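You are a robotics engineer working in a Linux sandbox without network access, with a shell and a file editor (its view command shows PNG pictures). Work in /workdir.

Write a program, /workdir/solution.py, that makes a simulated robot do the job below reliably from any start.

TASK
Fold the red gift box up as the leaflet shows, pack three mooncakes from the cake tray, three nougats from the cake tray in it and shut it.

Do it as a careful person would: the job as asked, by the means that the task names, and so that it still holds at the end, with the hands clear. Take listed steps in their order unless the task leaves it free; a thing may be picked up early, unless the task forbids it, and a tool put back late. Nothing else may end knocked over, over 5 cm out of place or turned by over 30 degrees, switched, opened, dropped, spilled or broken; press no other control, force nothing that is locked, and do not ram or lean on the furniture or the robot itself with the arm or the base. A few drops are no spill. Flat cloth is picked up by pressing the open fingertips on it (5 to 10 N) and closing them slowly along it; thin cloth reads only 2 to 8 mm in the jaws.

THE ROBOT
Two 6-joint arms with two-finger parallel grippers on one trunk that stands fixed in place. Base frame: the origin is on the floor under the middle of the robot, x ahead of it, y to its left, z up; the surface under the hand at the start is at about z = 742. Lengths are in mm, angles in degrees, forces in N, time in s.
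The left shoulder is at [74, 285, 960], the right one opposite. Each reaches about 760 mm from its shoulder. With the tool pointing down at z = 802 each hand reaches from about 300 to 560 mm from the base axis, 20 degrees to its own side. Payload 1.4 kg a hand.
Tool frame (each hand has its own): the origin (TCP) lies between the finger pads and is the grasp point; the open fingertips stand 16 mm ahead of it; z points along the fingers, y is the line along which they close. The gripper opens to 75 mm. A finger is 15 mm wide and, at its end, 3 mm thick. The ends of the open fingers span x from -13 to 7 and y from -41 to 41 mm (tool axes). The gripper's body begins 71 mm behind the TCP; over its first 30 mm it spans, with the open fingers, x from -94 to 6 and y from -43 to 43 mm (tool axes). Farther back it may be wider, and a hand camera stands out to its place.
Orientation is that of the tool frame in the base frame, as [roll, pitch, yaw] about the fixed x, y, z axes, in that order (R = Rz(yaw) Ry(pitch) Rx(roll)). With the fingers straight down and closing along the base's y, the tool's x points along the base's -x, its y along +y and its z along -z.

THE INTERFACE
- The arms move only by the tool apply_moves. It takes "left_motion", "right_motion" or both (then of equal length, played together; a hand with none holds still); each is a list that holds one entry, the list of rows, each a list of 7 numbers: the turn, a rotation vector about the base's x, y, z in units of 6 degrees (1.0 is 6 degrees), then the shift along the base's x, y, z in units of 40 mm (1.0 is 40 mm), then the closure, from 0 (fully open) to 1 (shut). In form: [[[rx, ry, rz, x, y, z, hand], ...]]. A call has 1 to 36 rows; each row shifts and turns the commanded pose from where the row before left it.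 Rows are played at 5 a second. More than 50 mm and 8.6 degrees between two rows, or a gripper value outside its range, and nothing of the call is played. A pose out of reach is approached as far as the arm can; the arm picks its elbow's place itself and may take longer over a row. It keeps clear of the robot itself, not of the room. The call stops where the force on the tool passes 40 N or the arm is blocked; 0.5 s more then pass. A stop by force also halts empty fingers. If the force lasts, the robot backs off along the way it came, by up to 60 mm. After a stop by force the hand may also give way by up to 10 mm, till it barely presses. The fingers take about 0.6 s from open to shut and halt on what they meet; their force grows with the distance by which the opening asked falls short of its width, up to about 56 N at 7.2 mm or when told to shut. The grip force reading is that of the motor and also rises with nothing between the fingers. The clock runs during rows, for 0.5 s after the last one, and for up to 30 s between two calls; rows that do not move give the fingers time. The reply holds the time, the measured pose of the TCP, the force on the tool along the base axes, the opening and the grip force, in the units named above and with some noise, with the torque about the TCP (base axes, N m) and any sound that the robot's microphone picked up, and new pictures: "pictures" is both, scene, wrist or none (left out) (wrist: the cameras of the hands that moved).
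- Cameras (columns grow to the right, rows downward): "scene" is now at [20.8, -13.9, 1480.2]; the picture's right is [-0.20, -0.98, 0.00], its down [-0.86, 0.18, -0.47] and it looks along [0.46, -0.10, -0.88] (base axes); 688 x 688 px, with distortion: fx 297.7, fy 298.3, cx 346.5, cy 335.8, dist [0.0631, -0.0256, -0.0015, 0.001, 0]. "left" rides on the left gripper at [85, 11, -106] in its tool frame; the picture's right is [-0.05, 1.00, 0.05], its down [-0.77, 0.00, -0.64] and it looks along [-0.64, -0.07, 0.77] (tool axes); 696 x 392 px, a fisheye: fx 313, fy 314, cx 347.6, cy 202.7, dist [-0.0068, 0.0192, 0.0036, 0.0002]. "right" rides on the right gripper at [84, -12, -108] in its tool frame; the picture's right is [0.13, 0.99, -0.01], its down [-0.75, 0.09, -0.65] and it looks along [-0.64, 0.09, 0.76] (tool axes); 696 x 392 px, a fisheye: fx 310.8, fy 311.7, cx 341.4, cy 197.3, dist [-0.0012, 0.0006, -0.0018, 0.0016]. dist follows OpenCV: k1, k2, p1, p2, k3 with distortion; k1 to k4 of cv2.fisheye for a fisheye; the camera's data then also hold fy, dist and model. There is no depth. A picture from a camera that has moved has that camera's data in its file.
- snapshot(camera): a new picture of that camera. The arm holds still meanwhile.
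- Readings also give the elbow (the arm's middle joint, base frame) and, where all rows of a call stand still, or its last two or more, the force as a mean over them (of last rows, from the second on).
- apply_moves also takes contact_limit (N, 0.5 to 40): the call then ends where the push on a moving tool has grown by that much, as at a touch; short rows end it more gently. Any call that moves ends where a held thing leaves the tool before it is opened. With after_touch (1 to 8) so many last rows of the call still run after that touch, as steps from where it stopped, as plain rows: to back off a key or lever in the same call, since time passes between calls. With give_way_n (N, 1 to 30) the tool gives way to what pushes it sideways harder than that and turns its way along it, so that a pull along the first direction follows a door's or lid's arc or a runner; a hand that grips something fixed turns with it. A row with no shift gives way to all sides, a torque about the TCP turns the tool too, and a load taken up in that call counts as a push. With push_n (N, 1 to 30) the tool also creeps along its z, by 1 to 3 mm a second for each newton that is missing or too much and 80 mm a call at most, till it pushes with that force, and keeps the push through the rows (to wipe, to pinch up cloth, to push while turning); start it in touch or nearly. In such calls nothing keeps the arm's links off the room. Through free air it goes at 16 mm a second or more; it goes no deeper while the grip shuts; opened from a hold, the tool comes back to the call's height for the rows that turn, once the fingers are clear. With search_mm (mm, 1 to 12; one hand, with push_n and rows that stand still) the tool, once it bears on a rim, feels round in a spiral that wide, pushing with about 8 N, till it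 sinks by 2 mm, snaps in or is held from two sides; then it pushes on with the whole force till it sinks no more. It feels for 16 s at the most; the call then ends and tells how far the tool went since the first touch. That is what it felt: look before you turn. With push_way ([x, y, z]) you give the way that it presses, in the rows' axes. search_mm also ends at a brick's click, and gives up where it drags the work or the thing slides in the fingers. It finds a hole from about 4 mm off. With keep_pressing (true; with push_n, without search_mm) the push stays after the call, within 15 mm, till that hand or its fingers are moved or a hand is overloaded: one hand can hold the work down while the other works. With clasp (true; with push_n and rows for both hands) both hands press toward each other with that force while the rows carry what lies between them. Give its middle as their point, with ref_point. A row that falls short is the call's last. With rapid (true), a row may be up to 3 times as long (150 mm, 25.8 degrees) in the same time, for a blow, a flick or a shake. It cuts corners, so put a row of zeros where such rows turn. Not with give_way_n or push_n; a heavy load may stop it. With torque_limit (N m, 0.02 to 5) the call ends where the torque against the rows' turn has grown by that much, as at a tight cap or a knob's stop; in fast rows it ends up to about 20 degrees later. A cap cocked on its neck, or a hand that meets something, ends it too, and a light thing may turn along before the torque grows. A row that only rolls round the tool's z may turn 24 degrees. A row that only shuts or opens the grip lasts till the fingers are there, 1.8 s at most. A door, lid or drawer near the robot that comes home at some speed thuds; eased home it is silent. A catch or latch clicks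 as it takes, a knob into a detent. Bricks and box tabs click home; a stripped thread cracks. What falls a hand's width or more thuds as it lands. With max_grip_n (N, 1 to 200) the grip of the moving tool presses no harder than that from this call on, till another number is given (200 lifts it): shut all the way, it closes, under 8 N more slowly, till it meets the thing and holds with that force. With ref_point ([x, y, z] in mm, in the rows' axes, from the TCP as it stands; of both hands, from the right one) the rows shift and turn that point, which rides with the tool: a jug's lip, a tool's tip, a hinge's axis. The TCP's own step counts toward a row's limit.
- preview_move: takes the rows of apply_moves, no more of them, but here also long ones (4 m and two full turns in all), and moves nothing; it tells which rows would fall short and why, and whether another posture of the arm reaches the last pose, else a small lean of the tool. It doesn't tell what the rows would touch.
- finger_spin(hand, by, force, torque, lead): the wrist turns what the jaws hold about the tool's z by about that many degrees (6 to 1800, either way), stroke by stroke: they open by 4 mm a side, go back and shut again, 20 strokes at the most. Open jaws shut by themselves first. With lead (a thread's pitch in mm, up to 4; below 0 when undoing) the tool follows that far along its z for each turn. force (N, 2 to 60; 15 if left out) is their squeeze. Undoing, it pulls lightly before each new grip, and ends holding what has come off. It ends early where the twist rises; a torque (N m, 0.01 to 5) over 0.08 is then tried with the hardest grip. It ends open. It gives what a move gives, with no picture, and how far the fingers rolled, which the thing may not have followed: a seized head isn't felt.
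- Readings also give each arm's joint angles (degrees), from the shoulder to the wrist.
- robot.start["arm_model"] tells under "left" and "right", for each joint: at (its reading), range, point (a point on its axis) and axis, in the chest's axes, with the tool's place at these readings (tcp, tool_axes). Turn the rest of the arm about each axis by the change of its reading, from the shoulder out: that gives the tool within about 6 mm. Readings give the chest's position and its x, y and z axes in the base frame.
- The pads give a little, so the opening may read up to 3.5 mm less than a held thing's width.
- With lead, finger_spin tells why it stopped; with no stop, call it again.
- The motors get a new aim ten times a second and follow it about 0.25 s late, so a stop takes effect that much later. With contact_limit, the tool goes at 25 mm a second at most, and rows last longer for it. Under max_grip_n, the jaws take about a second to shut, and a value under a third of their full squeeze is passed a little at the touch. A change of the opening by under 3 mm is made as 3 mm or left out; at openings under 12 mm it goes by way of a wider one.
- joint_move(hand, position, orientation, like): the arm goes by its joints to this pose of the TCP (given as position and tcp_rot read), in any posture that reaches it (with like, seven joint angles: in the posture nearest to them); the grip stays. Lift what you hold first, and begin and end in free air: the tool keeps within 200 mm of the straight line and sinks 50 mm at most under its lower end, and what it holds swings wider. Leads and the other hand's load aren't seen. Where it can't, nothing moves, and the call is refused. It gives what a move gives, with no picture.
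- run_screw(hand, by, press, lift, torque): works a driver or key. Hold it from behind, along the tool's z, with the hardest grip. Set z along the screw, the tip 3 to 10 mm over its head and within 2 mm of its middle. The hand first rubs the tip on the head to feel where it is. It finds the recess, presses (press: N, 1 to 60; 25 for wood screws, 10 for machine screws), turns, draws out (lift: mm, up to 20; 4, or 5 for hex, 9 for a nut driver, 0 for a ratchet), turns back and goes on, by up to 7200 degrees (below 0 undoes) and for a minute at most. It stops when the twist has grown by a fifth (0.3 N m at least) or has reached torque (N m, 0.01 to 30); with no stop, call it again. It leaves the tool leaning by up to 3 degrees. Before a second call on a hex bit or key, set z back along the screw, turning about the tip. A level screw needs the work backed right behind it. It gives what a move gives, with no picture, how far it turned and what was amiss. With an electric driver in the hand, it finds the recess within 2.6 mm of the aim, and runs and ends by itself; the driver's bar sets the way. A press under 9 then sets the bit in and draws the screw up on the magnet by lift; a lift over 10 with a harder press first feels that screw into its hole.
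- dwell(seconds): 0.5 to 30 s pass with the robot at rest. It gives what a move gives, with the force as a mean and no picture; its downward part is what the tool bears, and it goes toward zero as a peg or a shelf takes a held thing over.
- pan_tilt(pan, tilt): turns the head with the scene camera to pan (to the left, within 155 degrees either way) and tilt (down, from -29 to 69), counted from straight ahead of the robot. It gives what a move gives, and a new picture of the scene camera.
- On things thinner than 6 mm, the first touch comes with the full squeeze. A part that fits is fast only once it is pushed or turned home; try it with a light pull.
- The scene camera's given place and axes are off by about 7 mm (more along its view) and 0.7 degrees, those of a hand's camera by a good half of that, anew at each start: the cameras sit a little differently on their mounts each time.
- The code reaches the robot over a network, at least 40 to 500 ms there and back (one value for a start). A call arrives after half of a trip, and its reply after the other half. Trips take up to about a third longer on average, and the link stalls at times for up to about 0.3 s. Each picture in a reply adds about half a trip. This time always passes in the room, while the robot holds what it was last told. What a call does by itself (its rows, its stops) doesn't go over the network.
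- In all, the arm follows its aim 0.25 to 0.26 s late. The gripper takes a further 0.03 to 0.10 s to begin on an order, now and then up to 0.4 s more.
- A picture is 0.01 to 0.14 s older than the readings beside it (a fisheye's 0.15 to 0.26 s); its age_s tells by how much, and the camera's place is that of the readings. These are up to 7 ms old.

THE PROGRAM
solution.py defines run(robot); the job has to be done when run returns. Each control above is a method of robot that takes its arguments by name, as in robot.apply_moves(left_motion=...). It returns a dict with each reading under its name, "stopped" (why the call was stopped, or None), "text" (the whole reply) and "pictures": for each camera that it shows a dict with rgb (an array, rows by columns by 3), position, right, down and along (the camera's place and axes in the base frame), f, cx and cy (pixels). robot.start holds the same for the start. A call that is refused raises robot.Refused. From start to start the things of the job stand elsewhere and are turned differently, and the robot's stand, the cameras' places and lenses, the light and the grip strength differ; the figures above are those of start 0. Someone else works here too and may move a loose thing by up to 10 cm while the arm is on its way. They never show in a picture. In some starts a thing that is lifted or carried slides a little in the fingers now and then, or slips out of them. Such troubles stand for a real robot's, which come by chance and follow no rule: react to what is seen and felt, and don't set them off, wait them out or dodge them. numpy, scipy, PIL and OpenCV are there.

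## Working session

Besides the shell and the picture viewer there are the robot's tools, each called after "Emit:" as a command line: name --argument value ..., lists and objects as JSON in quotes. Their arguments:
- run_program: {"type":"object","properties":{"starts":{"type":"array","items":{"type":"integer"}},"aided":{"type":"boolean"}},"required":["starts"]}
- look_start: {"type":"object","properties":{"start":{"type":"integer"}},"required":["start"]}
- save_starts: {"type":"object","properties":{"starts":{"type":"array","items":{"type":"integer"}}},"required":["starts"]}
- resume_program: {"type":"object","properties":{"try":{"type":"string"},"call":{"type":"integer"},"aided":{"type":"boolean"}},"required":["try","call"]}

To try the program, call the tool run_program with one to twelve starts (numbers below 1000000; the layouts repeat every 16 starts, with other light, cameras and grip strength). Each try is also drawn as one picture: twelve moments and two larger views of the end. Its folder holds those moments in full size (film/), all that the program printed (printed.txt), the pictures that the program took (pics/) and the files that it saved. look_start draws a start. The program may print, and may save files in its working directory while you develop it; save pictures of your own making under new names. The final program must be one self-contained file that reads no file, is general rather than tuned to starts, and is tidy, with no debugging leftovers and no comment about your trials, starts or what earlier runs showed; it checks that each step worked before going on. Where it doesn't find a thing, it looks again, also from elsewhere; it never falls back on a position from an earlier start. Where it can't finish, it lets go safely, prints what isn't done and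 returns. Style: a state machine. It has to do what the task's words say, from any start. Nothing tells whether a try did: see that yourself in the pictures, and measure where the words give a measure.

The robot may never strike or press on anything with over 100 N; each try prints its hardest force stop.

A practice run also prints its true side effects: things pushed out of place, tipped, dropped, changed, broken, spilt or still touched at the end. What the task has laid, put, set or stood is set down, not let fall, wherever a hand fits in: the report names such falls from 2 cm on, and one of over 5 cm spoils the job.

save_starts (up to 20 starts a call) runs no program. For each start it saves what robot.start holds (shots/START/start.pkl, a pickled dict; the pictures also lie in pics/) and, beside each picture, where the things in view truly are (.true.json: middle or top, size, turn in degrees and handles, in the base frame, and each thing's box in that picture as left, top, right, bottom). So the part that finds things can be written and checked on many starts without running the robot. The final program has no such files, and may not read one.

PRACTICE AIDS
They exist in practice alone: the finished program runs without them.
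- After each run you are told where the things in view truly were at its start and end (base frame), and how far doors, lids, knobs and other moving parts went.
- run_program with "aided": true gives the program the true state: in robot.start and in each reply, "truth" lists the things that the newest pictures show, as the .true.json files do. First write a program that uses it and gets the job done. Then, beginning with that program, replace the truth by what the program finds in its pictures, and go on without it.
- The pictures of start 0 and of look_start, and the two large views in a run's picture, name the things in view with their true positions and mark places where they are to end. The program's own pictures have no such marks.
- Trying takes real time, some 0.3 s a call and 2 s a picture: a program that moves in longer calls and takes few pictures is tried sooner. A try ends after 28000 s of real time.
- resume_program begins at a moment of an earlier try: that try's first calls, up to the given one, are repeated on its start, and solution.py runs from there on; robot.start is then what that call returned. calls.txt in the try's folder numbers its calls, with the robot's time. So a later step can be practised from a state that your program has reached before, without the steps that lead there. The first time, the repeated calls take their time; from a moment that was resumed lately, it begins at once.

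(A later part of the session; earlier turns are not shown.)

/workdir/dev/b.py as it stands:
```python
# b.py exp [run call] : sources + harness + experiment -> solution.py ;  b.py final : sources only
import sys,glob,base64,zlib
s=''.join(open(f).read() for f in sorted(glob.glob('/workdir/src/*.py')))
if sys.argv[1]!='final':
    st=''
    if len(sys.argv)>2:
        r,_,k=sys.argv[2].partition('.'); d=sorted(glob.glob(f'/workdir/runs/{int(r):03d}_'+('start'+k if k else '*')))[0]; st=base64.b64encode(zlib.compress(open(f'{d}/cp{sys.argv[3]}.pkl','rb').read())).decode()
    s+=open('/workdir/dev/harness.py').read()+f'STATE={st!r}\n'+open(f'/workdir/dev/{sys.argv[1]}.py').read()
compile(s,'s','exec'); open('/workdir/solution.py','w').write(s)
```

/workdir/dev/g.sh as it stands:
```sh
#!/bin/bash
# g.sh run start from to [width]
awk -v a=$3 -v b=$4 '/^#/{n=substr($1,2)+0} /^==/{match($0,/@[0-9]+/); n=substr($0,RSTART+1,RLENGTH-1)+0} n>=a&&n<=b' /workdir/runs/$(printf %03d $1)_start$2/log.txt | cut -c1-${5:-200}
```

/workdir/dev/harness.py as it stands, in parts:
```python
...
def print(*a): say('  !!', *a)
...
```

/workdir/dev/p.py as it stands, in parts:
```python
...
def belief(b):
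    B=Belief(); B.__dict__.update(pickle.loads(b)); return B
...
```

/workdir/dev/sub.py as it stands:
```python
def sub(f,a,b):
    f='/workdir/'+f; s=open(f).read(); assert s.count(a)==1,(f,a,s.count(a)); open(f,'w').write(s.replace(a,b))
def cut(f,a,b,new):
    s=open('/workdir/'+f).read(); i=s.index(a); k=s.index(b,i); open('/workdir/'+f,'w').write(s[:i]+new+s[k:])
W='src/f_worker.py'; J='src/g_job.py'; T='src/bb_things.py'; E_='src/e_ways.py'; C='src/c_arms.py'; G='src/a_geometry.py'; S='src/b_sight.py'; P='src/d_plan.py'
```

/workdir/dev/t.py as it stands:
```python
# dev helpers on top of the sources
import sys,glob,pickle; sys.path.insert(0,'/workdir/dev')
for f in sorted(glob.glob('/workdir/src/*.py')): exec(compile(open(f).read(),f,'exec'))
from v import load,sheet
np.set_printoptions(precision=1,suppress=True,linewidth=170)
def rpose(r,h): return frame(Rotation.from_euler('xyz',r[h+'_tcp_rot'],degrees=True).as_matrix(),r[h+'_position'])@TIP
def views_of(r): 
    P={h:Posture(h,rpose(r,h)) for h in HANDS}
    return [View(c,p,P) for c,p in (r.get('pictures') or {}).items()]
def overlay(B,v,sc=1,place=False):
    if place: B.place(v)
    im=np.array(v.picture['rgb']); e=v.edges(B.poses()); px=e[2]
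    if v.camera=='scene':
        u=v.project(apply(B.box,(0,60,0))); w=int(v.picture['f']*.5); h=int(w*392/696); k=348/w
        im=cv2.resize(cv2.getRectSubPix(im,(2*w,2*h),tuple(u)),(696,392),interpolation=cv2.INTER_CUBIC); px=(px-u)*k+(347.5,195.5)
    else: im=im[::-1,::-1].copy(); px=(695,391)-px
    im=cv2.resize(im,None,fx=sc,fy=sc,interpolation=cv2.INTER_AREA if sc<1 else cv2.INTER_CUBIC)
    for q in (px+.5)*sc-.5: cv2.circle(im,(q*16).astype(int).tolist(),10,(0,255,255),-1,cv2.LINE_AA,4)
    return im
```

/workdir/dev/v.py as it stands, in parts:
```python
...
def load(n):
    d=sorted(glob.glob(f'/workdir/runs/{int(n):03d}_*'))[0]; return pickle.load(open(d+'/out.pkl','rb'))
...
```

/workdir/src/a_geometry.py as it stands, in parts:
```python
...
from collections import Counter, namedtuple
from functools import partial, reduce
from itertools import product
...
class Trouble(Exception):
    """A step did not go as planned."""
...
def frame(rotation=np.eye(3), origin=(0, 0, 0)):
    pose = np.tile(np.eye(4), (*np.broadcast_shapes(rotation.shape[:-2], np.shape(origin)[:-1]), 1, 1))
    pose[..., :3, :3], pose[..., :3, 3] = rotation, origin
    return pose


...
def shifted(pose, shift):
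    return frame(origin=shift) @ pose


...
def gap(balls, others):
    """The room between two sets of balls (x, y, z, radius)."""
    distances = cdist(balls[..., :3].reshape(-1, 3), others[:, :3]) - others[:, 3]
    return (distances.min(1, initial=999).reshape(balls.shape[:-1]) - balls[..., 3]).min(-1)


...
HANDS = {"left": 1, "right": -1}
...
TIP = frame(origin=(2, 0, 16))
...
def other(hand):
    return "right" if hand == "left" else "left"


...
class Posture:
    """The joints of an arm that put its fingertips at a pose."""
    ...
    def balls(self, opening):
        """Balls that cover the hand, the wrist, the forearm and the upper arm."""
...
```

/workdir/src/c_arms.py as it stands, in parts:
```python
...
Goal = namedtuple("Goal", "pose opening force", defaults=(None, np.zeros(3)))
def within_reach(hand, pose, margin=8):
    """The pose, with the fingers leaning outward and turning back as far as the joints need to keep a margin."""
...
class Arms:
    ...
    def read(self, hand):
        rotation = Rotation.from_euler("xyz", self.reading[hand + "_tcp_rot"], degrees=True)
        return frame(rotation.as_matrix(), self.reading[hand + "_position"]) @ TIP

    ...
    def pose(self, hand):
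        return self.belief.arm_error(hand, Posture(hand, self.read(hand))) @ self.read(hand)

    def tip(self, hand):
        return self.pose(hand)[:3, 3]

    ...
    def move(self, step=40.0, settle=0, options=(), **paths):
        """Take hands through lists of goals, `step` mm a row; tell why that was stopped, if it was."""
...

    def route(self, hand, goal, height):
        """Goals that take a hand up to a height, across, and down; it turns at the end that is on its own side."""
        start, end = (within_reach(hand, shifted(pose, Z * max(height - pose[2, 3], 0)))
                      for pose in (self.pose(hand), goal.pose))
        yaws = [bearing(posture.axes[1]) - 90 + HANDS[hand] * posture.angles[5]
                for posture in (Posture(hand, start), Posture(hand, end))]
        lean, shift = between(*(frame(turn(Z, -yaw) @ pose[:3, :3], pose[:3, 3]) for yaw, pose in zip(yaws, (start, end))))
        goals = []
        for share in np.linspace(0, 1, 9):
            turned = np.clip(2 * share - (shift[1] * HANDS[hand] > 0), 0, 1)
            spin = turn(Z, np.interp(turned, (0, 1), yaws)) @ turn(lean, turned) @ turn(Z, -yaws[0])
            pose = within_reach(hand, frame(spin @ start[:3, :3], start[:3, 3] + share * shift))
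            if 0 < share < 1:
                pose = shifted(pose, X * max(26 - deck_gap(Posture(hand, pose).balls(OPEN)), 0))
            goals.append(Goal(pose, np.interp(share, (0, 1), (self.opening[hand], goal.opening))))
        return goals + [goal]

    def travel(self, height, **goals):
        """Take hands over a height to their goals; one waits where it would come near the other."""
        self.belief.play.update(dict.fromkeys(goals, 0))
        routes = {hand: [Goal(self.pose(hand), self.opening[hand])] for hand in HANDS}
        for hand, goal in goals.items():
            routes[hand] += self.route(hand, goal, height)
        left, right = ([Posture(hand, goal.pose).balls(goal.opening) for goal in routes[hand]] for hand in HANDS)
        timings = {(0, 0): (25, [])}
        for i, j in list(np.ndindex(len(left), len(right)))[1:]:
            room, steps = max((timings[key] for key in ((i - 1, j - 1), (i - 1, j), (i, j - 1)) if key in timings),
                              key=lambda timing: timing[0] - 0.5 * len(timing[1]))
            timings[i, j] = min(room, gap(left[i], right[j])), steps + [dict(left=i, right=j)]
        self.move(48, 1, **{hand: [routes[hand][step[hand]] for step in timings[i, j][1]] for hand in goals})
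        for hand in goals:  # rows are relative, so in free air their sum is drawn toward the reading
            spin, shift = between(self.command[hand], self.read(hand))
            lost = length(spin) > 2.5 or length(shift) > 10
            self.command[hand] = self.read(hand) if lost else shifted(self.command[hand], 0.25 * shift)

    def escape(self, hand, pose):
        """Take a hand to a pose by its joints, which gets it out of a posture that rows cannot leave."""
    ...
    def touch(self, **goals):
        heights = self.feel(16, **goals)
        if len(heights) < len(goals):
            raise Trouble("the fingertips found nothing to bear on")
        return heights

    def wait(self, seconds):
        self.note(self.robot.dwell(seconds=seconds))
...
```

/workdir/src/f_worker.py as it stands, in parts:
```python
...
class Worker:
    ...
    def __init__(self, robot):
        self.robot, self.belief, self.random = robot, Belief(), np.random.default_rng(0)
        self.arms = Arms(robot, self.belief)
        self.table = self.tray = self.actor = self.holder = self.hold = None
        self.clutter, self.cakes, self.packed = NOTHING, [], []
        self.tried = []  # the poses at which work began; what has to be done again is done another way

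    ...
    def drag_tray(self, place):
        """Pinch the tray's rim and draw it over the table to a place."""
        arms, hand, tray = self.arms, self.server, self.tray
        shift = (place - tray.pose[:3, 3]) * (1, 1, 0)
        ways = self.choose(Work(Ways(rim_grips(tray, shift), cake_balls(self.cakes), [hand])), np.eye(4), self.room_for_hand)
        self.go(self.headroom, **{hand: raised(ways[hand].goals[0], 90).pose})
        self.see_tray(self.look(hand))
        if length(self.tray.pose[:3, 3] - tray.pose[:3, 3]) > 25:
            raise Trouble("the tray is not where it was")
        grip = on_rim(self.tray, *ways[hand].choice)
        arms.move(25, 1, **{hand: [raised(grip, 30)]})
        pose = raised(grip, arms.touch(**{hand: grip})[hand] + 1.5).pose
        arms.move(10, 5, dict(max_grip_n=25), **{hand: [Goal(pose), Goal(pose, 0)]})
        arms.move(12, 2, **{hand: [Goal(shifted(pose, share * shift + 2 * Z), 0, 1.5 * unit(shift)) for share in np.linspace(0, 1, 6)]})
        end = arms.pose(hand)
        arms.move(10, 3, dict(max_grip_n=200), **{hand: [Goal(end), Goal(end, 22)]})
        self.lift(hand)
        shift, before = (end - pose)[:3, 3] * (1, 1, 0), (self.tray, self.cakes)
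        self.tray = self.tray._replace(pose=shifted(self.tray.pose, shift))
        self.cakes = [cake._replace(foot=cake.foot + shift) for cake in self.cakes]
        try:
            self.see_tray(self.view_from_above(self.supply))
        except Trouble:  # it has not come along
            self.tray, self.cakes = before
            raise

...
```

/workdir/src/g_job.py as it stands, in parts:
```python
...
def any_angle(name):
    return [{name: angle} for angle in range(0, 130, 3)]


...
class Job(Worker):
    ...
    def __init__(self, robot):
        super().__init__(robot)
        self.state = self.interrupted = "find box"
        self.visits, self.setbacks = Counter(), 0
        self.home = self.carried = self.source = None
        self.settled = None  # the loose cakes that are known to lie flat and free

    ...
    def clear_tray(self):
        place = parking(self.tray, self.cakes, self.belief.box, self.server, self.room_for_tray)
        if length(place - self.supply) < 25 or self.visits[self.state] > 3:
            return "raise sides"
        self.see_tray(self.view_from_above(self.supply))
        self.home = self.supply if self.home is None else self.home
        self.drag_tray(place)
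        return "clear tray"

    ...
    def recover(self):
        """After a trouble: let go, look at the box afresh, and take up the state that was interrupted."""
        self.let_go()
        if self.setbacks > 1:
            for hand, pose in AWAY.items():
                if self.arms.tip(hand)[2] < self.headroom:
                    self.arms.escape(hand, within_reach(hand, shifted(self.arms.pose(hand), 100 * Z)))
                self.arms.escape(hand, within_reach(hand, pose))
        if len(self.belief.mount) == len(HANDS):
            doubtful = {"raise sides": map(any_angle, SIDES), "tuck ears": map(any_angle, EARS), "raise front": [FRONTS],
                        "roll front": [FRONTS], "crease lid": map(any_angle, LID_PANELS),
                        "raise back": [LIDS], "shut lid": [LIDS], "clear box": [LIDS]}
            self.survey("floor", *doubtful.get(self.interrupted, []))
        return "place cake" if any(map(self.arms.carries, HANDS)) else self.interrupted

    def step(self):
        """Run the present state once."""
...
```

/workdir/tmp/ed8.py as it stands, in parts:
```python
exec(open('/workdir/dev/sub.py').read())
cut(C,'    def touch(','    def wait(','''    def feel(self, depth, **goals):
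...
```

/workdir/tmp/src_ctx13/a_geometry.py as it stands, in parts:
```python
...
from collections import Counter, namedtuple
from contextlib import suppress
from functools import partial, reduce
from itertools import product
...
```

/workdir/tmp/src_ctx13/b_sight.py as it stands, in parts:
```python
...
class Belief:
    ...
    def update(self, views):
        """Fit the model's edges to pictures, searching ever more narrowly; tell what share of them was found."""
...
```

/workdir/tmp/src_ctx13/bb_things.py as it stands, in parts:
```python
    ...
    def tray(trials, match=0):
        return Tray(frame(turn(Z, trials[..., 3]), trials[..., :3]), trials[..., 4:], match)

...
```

View /workdir/tmp/a.png

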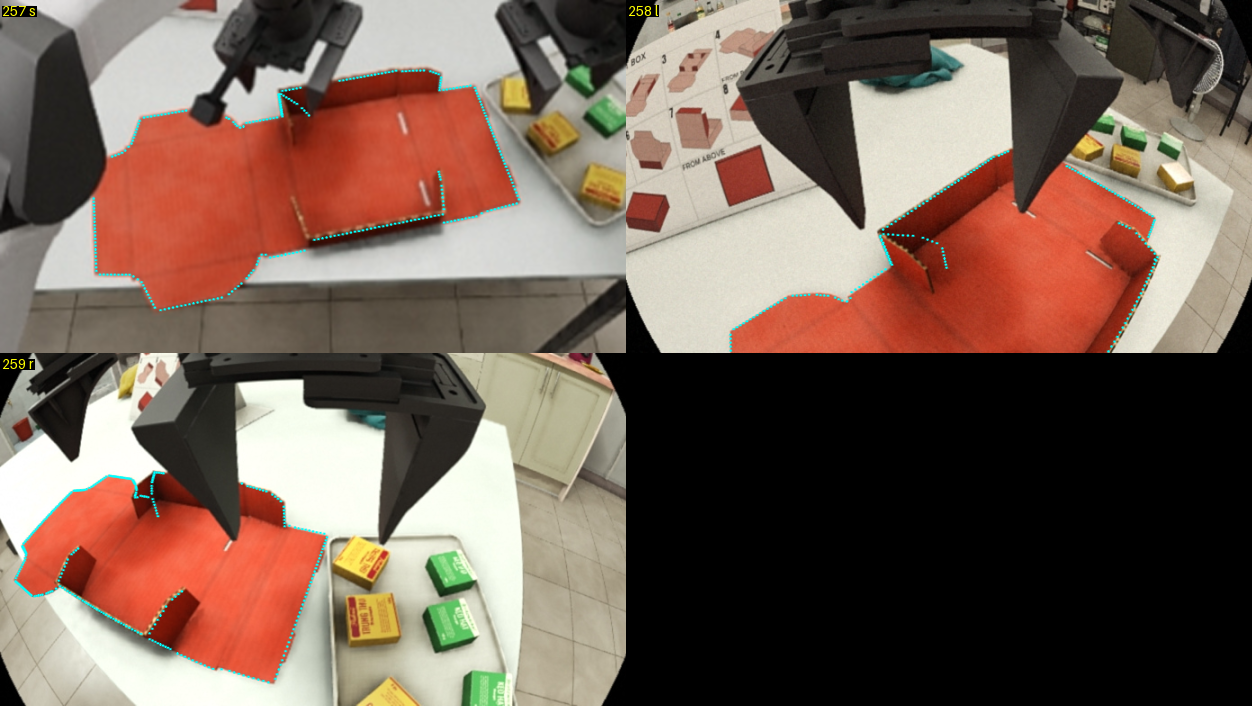

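```bash
cd /workdir; cat > tmp/ed.py <<'EOF'
exec(open('dev/sub.py').read())
sub(J,'range(0, 130, 3)]','range(0, 97, 3)]')
sub(C,'''            raise Trouble("the fingertips found nothing to bear on")
''','''            raise Trouble("the fingertips found nothing to bear on")
        if max(heights.values()) > 10:
            raise Trouble("a hand has come down on something else")
''')
EOF
python tmp/ed.py; dev/g.sh 100 55 453 489 170 | awk 'NR<22||NR%3==0'; dev/g.sh 100 66 666 675 170;  python dev/p.py 100.55 465-468 487-489:s -s 0.7
```

```text
== roll front @453 t=952 cpu=141
   slide (460,-60,15)
#454 l[59.7 251.4 71.8] F(-3 2 1) w0 r[-50.0 -55.5 71.3] F(-1 -0 1) w0
#455 rfe=90
   gl 1.00
   ways l(60,250)0 r(-50,-55)0
#457 l[60.2 251.1 21.8] F(-3 0 1) w0 r[-49.6 -54.4 20.2] F(-1 -1 1) w0
#458 l[59.5 250.7 6.4] F(-3 1 2) w0 r[-50.4 -55.4 5.0] F(-2 -2 1) w0
#459 l[62.9 250.4 2.9] F(-1 0 1) w0 r[-50.6 -55.1 1.7] F(-2 -2 1) w0
#460 l[62.7 249.9 0.3] F(-2 -0 0) w0 r[-50.7 -55.1 1.2] F(-2 -3 4) w0
#461 l[62.9 250.1 -0.1] F(0 0 3) w0 r[-50.8 -55.2 1.0] F(-1 -3 7) w0
#462 l[62.9 250.4 -0.5] F(-0 1 6) w0
#463 l[67.2 231.6 -1.5] F(5 3 12) w0 r[51.9 -93.8 -1.3] F(-10 1 13) w0 rgb=(425,-51,735,8,0)
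#464 l[65.0 229.8 -1.7] F(5 2 15) w0 r[70.8 -95.9 -1.5] F(-11 1 14) w0 rgb=(434,-54,735,11,0)
#465 l[64.6 231.2 17.4] F(0 1 -2) w0 r[70.2 -96.4 16.9] F(-0 1 -1) w0
#466 l[-45.0 178.0 156.6] F(2 -1 -1) w75 r[-128.1 -131.0 157.9] F(-2 0 -0) w75 lbe=82
   sv 0.99 (441,-70,9)e(7,-16,1,-2) wt=90(81) rs=91(80)
#470 l[37.9 224.5 71.2] F(0 1 0) w0 r[-110.3 215.7 71.8] F(-0 -1 0) w72
#471 rs=89
   gl 0.99
   ways r(-7,1,2,6,72)6 l(38,224)26
#475 l[39.8 225.2 3.3] F(-3 -0 2) w0
#478 l[39.8 225.2 3.3] F(-3 0 1) w0
#481 l[39.8 225.2 3.3] F(-2 -0 -0) w0
#484 l[39.8 225.2 3.3] F(-3 -1 1) w0
== crease lid @485 t=1006 cpu=154
#488 l[49.4 219.4 89.2] F(-1 0 -2) w22 r[-94.9 209.2 96.7] F(-3 -6 -1) w72
  !! recover: a hand fell short of its goal
#666 l[90.6 185.5 66.8] F(0 2 -6) w3 r[-40.6 -64.5 1.2] F(-1 1 23) w0 rgb=(415,-2,745,-11,5) rlw=105 lid=-4
#667 l[90.9 170.1 92.1] F(-2 7 -4) w3 r[-41.1 -64.7 3.1] F(-2 -1 26) w0 rgb=(415,-2,750,-11,8) rlw=104 lid=-2
#668 l[92.6 148.2 109.4] F(-2 8 -3) w4 r[-40.3 -65.7 3.6] F(-2 -0 25) w0 rgb=(416,-4,752,-11,9) rlw=105 ls=88 lid=5
#669 l[93.5 112.7 115.3] F(1 6 -5) w5 r[-40.0 -65.5 1.1] F(-2 -1 20) w0 rgb=(417,-5,744,-12,4) rlw=106 iw=96 wt=83 ls=89 lid=-8
#670 rgb=(416,-6,744,-12,4) rlw=105
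#671 l[86.7 165.6 76.9] F(-5 1 -1) w4 r[-41.5 -64.4 -0.7] F(-2 -0 18) w0 rgb=(414,-2,738,-10,0) lid=4
#672 l[88.5 167.9 78.8] F(3 -2 -0) w40 rlw=93 lid=-1
#673 l[88.7 143.3 128.0] F(-1 1 -2) w40 r[-41.5 -64.4 -0.7] F(-1 0 16) w0
#674 r[-40.2 -64.9 18.0] F(-0 1 -2) w0
#675 l[50.7 163.2 160.7] F(4 -4 0) w49 r[-39.3 -62.7 18.2] F(-2 -2 1) w0 !left hand out of reach, approached as far as the arm can: row 3 (row 3: the arm would meet the o
   sv 0.81 (405,-0,-10)e(-9,2,1,-0) bw=27(-0) rfe=113(90) rbe=124(93)
  !! raise back: a hand fell short of its goal
== raise back @675 t=1532 cpu=179
```

```bash
cd /workdir; cat > dev/meet.py <<'EOF'
import sys; runs=sys.argv[1:]; sys.argv=['x']
exec(open('dev/p.py').read())
rows=[]
for run in runs:
  for d in sorted(glob.glob('/workdir/runs/%03d_start*'%int(run))):
    L=pickle.load(open(d+'/out2.pkl','rb')); last=None
    for e in L:
        r=e['r']
        if 'left_position' not in r or e['name']!='apply_moves': continue
        b={h:Posture(h,frame(Rotation.from_euler('xyz',r[h+'_tcp_rot'],degrees=True).as_matrix(),r[h+'_position'])@TIP).balls(r[h+'_gripper_width']) for h in HANDS}
        D=cdist(b['left'][:,:3],b['right'][:,:3])-b['left'][:,3:]-b['right'][:,3]
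        i,k=np.unravel_index(D.argmin(),D.shape); f='other arm' in r.get('text','')
        if f: print('MEET',d[-10:],e['n'],round(D.min()),i,k,np.round(r['left_joint angles']).astype(int).tolist(),np.round(r['right_joint angles']).astype(int).tolist())
        elif D.min()<22: rows.append((int(i),int(k),round(D.min()),d[-2:],e['n']))
best={}
for i,k,g,s,n in rows:
    if (i,k) not in best or g<best[i,k][0]: best[i,k]=(g,s,n)
print(sorted(best.items()))
EOF
python dev/meet.py 97 100
```

```text
MEET 00_start55 506 -1 27 16 [3, 58, 0, 82, 60, 71, 101] [67, 56, 0, 56, 54, 90, -34]
MEET 00_start55 508 -3 27 16 [3, 55, 0, 82, 64, 70, 100] [67, 56, 0, 53, 57, 90, -34]
MEET 00_start55 509 -5 27 16 [3, 55, 0, 79, 66, 70, 100] [67, 56, 0, 52, 58, 90, -34]
MEET 00_start66 675 -8 11 16 [29, 29, 0, 86, 47, 100, -72] [48, 41, 0, 100, 32, 100, -30]
MEET 00_start66 676 -9 11 16 [29, 27, 0, 88, 46, 100, -73] [48, 41, 0, 100, 32, 100, -30]
MEET 00_start66 679 -11 11 16 [28, 29, 0, 79, 53, 100, -73] [47, 38, 0, 95, 39, 100, -31]
MEET 00_start66 681 -12 11 16 [28, 29, 0, 78, 55, 100, -74] [47, 36, 0, 94, 42, 100, -31]
[((1, 6), (1, '45', 440)), ((3, 8), (13, '49', 438)), ((4, 8), (-23, '48', 365)), ((4, 9), (3, '54', 118)), ((5, 8), (8, '57', 507)), ((5, 9), (-2, '56', 156)), ((5, 10), (15, '56', 740)), ((6, 9), (21, '57', 87)), ((8, 4), (-14, '55', 181)), ((8, 5), (-8, '56', 384)), ((8, 7), (12, '51', 440)), ((8, 8), (17, '48', 369)), ((8, 9), (20, '46', 474)), ((8, 11), (18, '56', 388)), ((9, 4), (14, '49', 108)), ((9, 8), (2, '55', 820)), ((9, 16), (12, '49', 563)), ((11, 8), (16, '42', 634)), ((11, 10), (7, '36', 807)), ((11, 16), (-13, '66', 682)), ((16, 8), (10, '55', 217)), ((16, 10), (8, '46', 546)), ((16, 18), (22, '48', 372)), ((16, 20), (14, '57', 89)), ((16, 21), (20, '45',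 474)), ((16, 26), (11, '61', 117)), ((19, 23), (-3, '46', 476)), ((19, 24), (21, '32', 96)), ((20, 16), (17, '61', 99)), ((21, 16), (4, '54', 348)), ((22, 16), (12, '45', 109)), ((23, 16), (9, '55', 546)), ((23, 19), (19, '40', 119)), ((24, 19), (13, '44', 360)), ((27, 16), (-2, '55', 504)), ((28, 16), (-1, '55', 474)), ((29, 16), (16, '41', 394))]
```

```bash
cd /workdir; cat > tmp/ed.py <<'EOF'
exec(open('dev/sub.py').read())
sub(G,'from functools','from contextlib import suppress\nfrom functools')
sub(J,'''                if self.arms.tip(hand)[2] < self.headroom:
                    self.arms.escape(hand, within_reach(hand, shifted(self.arms.pose(hand), 100 * Z)))
                self.arms.escape(hand, within_reach(hand, pose))
''','''                with suppress(self.robot.Refused):
                    if self.arms.tip(hand)[2] < self.headroom - 20:
                        self.arms.escape(hand, within_reach(hand, shifted(self.arms.pose(hand), 100 * Z)))
                    self.arms.escape(hand, within_reach(hand, pose))
''')
EOF
python tmp/ed.py; cat > dev/moved.py <<'EOF'
import sys,pickle,glob,numpy as np
for run in sys.argv[1:]:
  for d in sorted(glob.glob('/workdir/runs/%03d_start*'%int(run))):
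    L=pickle.load(open(d+'/out2.pkl','rb')); last={}; near={}; out=[]
    for e in L:
        r=e['r']; tips=[np.array(r[h+'_position']) for h in('left','right') if h+'_position' in r]
        for k in last: near[k]=min([near[k]]+[np.linalg.norm((t-last[k])*(1,1,3)) for t in tips])
        for k,t in e['T'].items():
            if k.startswith('red gift box ') or 'centre' not in t: continue
            c=np.array(t['centre'],float); R=300 if 'box' in k else 200 if 'tray' in k else 60
            if k in last and np.linalg.norm(c-last[k])>12 and near[k]>R and all(t[2]>790 for t in tips): out.append((e['n'],k,(c-last[k]).round().tolist(),round(near[k])))
            last[k]=c; near[k]=min([999]+[np.linalg.norm((t-c)*(1,1,3)) for t in tips])
    print(d[-10:],out[:4],len(out))
print(list(L[5]['T']))
EOF
python dev/moved.py 97 100 | cut -c1-300; python dev/b.py full && (python dev/fake.py 18 | tail -4 & python dev/fake.py 30 | tail -4; wait)
```

```text
97_start32 [(35, 'mooncake', [-14.0, -27.0, 0.0], 135), (60, 'left front ear', [-20.0, -73.0, 0.0], 226), (60, 'wall top', [-23.0, -75.0, 0.0], 189), (60, 'inner wall', [-23.0, -75.0, 0.0], 214)] 26
97_start33 [(60, 'lid flap', [10.0, -226.0, 0.0], 500), (60, 'right lid wing', [21.0, -184.0, 0.0], 449), (64, 'right side', [74.0, -155.0, 0.0], 327), (64, 'right front ear', [102.0, -140.0, 0.0], 280)] 95
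97_start36 [(60, 'left front ear', [14.0, -288.0, 1.0], 121), (60, 'lid flap', [-16.0, -295.0, 1.0], 537), (60, 'right lid wing', [-14.0, -285.0, 1.0], 494), (94, 'nougat', [-81.0, 20.0, 0.0], 577)] 95
97_start37 [(62, 'left front ear', [102.0, -244.0, 0.0], 159), (62, 'lid flap', [66.0, -246.0, 0.0], 496), (66, 'front wall', [98.0, -234.0, 0.0], 280), (66, 'right front ear', [95.0, -224.0, 0.0], 269)] 111
97_start40 [(60, 'wall top', [41.0, -275.0, 0.0], 162), (60, 'inner wall', [37.0, -275.0, 0.0], 146), (60, 'left front ear', [46.0, -257.0, 0.0], 260), (60, 'left lid wing', [95.0, -258.0, 0.0], 516)] 38
97_start41 [(62, 'lid flap', [-42.0, -308.0, 1.0], 583), (66, 'right side', [64.0, -223.0, 1.0], 335), (66, 'right front ear', [106.0, -210.0, 1.0], 275), (85, 'right lid wing', [-15.0, -251.0, 1.0], 464)] 44
97_start42 [(61, 'left front ear', [-17.0, -221.0, 0.0], 191), (61, 'wall top', [-16.0, -219.0, 0.0], 115), (61, 'inner wall', [-16.0, -219.0, 0.0], 116), (65, 'right front ear', [-16.0, -218.0, 0.0], 303)] 63
97_start43 [(81, 'left front ear', [23.0, -275.0, 0.0], 236), (81, 'wall top', [18.0, -295.0, 0.0], 151), (81, 'inner wall', [13.0, -294.0, 0.0], 132), (81, 'left lid wing', [73.0, -277.0, 0.0], 506)] 88
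97_start44 [(77, 'mooncake', [63.0, -144.0, 0.0], 627), (77, 'right back ear', [11.0, -13.0, 0.0], 644), (77, 'lid', [20.0, -10.0, 0.0], 591), (78, 'mooncake', [-63.0, 144.0, 0.0], 731)] 27
97_start45 [(70, 'wall top', [-2.0, -75.0, 0.0], 188), (70, 'left front ear', [1.0, -69.0, 0.0], 241), (70, 'inner wall', [-4.0, -75.0, 0.0], 213), (83, 'wall top', [52.0, 123.0, 0.0], 388)] 81
97_start46 [(93, 'right back ear', [9.0, -76.0, 0.0], 177), (93, 'back wall', [6.0, -103.0, 0.0], 117), (97, 'left front ear', [51.0, -129.0, 0.0], 326), (97, 'left back ear', [5.0, -125.0, 0.0], 186)] 51
97_start47 [(43, 'left front ear', [-65.0, -25.0, 0.0], 178), (43, 'inner wall', [-66.0, -26.0, 0.0], 206), (43, 'wall top', [-66.0, -26.0, 0.0], 183), (43, 'right front ear', [-66.0, -27.0, 0.0], 230)] 63
00_start48 [(73, 'nougat', [-98.0, 77.0, 0.0], 640), (73, 'lid', [23.0, -15.0, 0.0], 566), (74, 'nougat', [98.0, -77.0, 0.0], 577), (78, 'nougat', [-98.0, 77.0, 0.0], 522)] 53
00_start49 [(80, 'mooncake', [-63.0, -51.0, 0.0], 630), (81, 'mooncake', [63.0, 51.0, 0.0], 636), (83, 'nougat', [102.0, -21.0, 0.0], 713), (92, 'inner wall', [4.0, -14.0, 0.0], 218)] 78
00_start50 [(62, 'left front ear', [1.0, -251.0, 0.0], 153), (62, 'left lid wing', [22.0, -246.0, 0.0], 442), (66, 'right front ear', [6.0, -267.0, 0.0], 350), (96, 'left back ear', [-23.0, -5.0, 6.0], 195)] 95
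00_start51 [(59, 'left lid wing', [-6.0, -179.0, 0.0], 353), (59, 'lid', [-9.0, -175.0, 0.0], 366), (59, 'right lid wing', [-10.0, -172.0, 0.0], 421), (98, 'lid flap', [-10.0, -176.0, 0.0], 480)] 78
00_start54 [(59, 'left front ear', [41.0, -200.0, 0.0], 206), (59, 'inner wall', [42.0, -198.0, 0.0], 113), (59, 'left lid wing', [36.0, -200.0, 0.0], 434), (63, 'right lid wing', [36.0, -196.0, 0.0], 445)] 73
00_start55 [(92, 'left front ear', [-64.0, -117.0, 0.0], 126), (92, 'lid flap', [-78.0, -118.0, 0.0], 371), (96, 'wall top', [-64.0, -112.0, 0.0], 253), (96, 'right front ear', [-67.0, -109.0, 0.0], 305)] 69
00_start56 [(58, 'inner wall', [66.0, -323.0, 0.0], 170), (58, 'left front ear', [72.0, -310.0, 0.0], 283), (58, 'left lid wing', [105.0, -310.0, 0.0], 558), (62, 'lid flap', [115.0, -322.0, 0.0], 512)] 75
00_start57 [(60, 'left front ear', [8.0, -312.0, 1.0], 234), (60, 'inner wall', [5.0, -320.0, 1.0], 157), (60, 'left lid wing', [27.0, -311.0, 1.0], 531), (64, 'right front ear', [9.0, -327.0, 1.0], 379)] 82
00_start60 [(75, 'mooncake', [69.0, -141.0, 0.0], 635), (75, 'right back ear', [11.0, -14.0, 0.0], 643), (75, 'lid', [20.0, -12.0, 0.0], 591), (76, 'mooncake', [-69.0, 141.0, 0.0], 738)] 68
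00_start61 [(72, 'left front ear', [36.0, -113.0, 0.0], 224), (72, 'wall top', [32.0, -124.0, 0.0], 144), (72, 'inner wall', [29.0, -123.0, 0.0], 161), (72, 'left lid wing', [63.0, -117.0, 0.0], 361)] 37
00_start62 [(118, 'right back ear', [10.0, -109.0, 0.0], 210), (118, 'back wall', [6.0, -139.0, 0.0], 118), (118, 'right side', [35.0, -113.0, 0.0], 238), (118, 'right front ear', [62.0, -115.0, 0.0], 308)] 60
00_start66 [(59, 'left front ear', [19.0, -247.0, 0.0], 172), (59, 'left lid wing', [44.0, -242.0, 0.0], 455), (63, 'right lid wing', [49.0, -260.0, 0.0], 516), (74, 'left front ear', [-78.0, 14.0, 0.0], 227)] 93
['red gift box', 'mooncake', 'inside', 'nougat', 'left side', 'left front ear', 'left back ear', 'front wall', 'wall top', 'inner wall', 'back wall', 'left lid wing', 'lid flap', 'lid']
18 cpu 78 |fb|ft|ct slide (480,0,15)|rs slide (400,240,15)|rs|te|te|te slide (400,0,15)|te|rf|rf slide (440,-120,15) ARMS ['bend', 'stroke'] (5) ARMS ['bend', 'lift'] (5)|cl|cl|cl slide (400,30,-15) ARMS ['go', 'travel'] (-7)|rb|fc......|sl|cb|cb|rt|rt|cl END done|e
30 cpu 91 |fb|ft|ct|rs slide (420,120,165)|rs|te|te|te|te|rf|rf|cl slide (460,90,165)|cl|cl slide (400,30,-165) ARMS ['go', 'travel'] (5)|rb|fc......|sl|cb|rt|rt|cl END done|e
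```

```bash
cd /workdir; cat > tmp/ed.py <<'EOF'
exec(open('dev/sub.py').read())
sub(C,'def route(self, hand, goal, height):','def route(self, hand, goal, height, detour):')
sub(C,'''            pose = within_reach(hand, frame(spin @ start[:3, :3], start[:3, 3] + share * shift))
''','''            aside = detour * min(4 * share, 1, 4 - 4 * share) * HANDS[hand] * Y
            pose = within_reach(hand, frame(spin @ start[:3, :3], start[:3, 3] + share * shift + aside))
''')
cut(C,'''    def travel(self, height, **goals):''','''        for hand in goals:  # rows are relative''','''    def schedule(self, height, detour, goals):
        """The least room between the arms, and the hands' paths to their goals if one waits where it would near the other."""
        routes = {hand: [Goal(self.pose(hand), self.opening[hand])] for hand in HANDS}
        for hand, goal in goals.items():
            routes[hand] += self.route(hand, goal, height, detour)
        left, right = ([Posture(hand, goal.pose).balls(goal.opening) for goal in routes[hand]] for hand in HANDS)
        timings = {(0, 0): (25, [])}
        for i, j in list(np.ndindex(len(left), len(right)))[1:]:
            room, steps = max((timings[key] for key in ((i - 1, j - 1), (i - 1, j), (i, j - 1)) if key in timings),
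                              key=lambda timing: timing[0] - 0.5 * len(timing[1]))
            timings[i, j] = min(room, gap(left[i], right[j])), steps + [dict(left=i, right=j)]
        room, steps = timings[i, j]
        return room, {hand: [routes[hand][step[hand]] for step in steps] for hand in goals}

    def travel(self, height, **goals):
        """Take hands over a height to their goals; they swing apart on the way if they have to."""
        self.belief.play.update(dict.fromkeys(goals, 0))
        room, paths = self.schedule(height, 0, goals)
        if room < 10:
            room, paths = max((room + 3, paths), self.schedule(height, 90, goals), key=lambda option: option[0])
        self.move(48, 1, **paths)
''')
sub(J,'''        self.home = self.supply if self.home is None else self.home
''','')
sub(J,'self.home = self.carried = self.source = None','self.carried = self.source = None')
sub(W,'''        self.tried = []  #''','''        self.home = None  # where the tray stood before it was moved
        self.tried = []  #''')
sub(W,'''            raise Trouble("the tray is not where it was")
''','''            raise Trouble("the tray is not where it was")
        self.home = tray.pose[:3, 3] if self.home is None else self.home
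''')
EOF
python tmp/ed.py; python dev/b.py full && (python dev/fake.py 18 | tail -4 & python dev/fake.py 30 | tail -4; wait)
```

```text
18 cpu 72 |fb|ft|ct slide (480,0,15)|rs slide (400,240,15)|rs|te|te|te slide (400,0,15)|te|rf|rf slide (440,-120,15) ARMS ['bend', 'stroke'] (5) ARMS ['bend', 'lift'] (5)|cl|cl|cl slide (400,30,-15)|rb|fc......|sl|cb|cb|rt|rt|cl END done|e
30 cpu 83 |fb|ft|ct|rs slide (420,120,165)|rs|te|te|te|te|rf|rf|cl slide (460,90,165)|cl|cl slide (400,30,-165)|rb|fc......|sl|cb|rt|rt|cl END done|e
```

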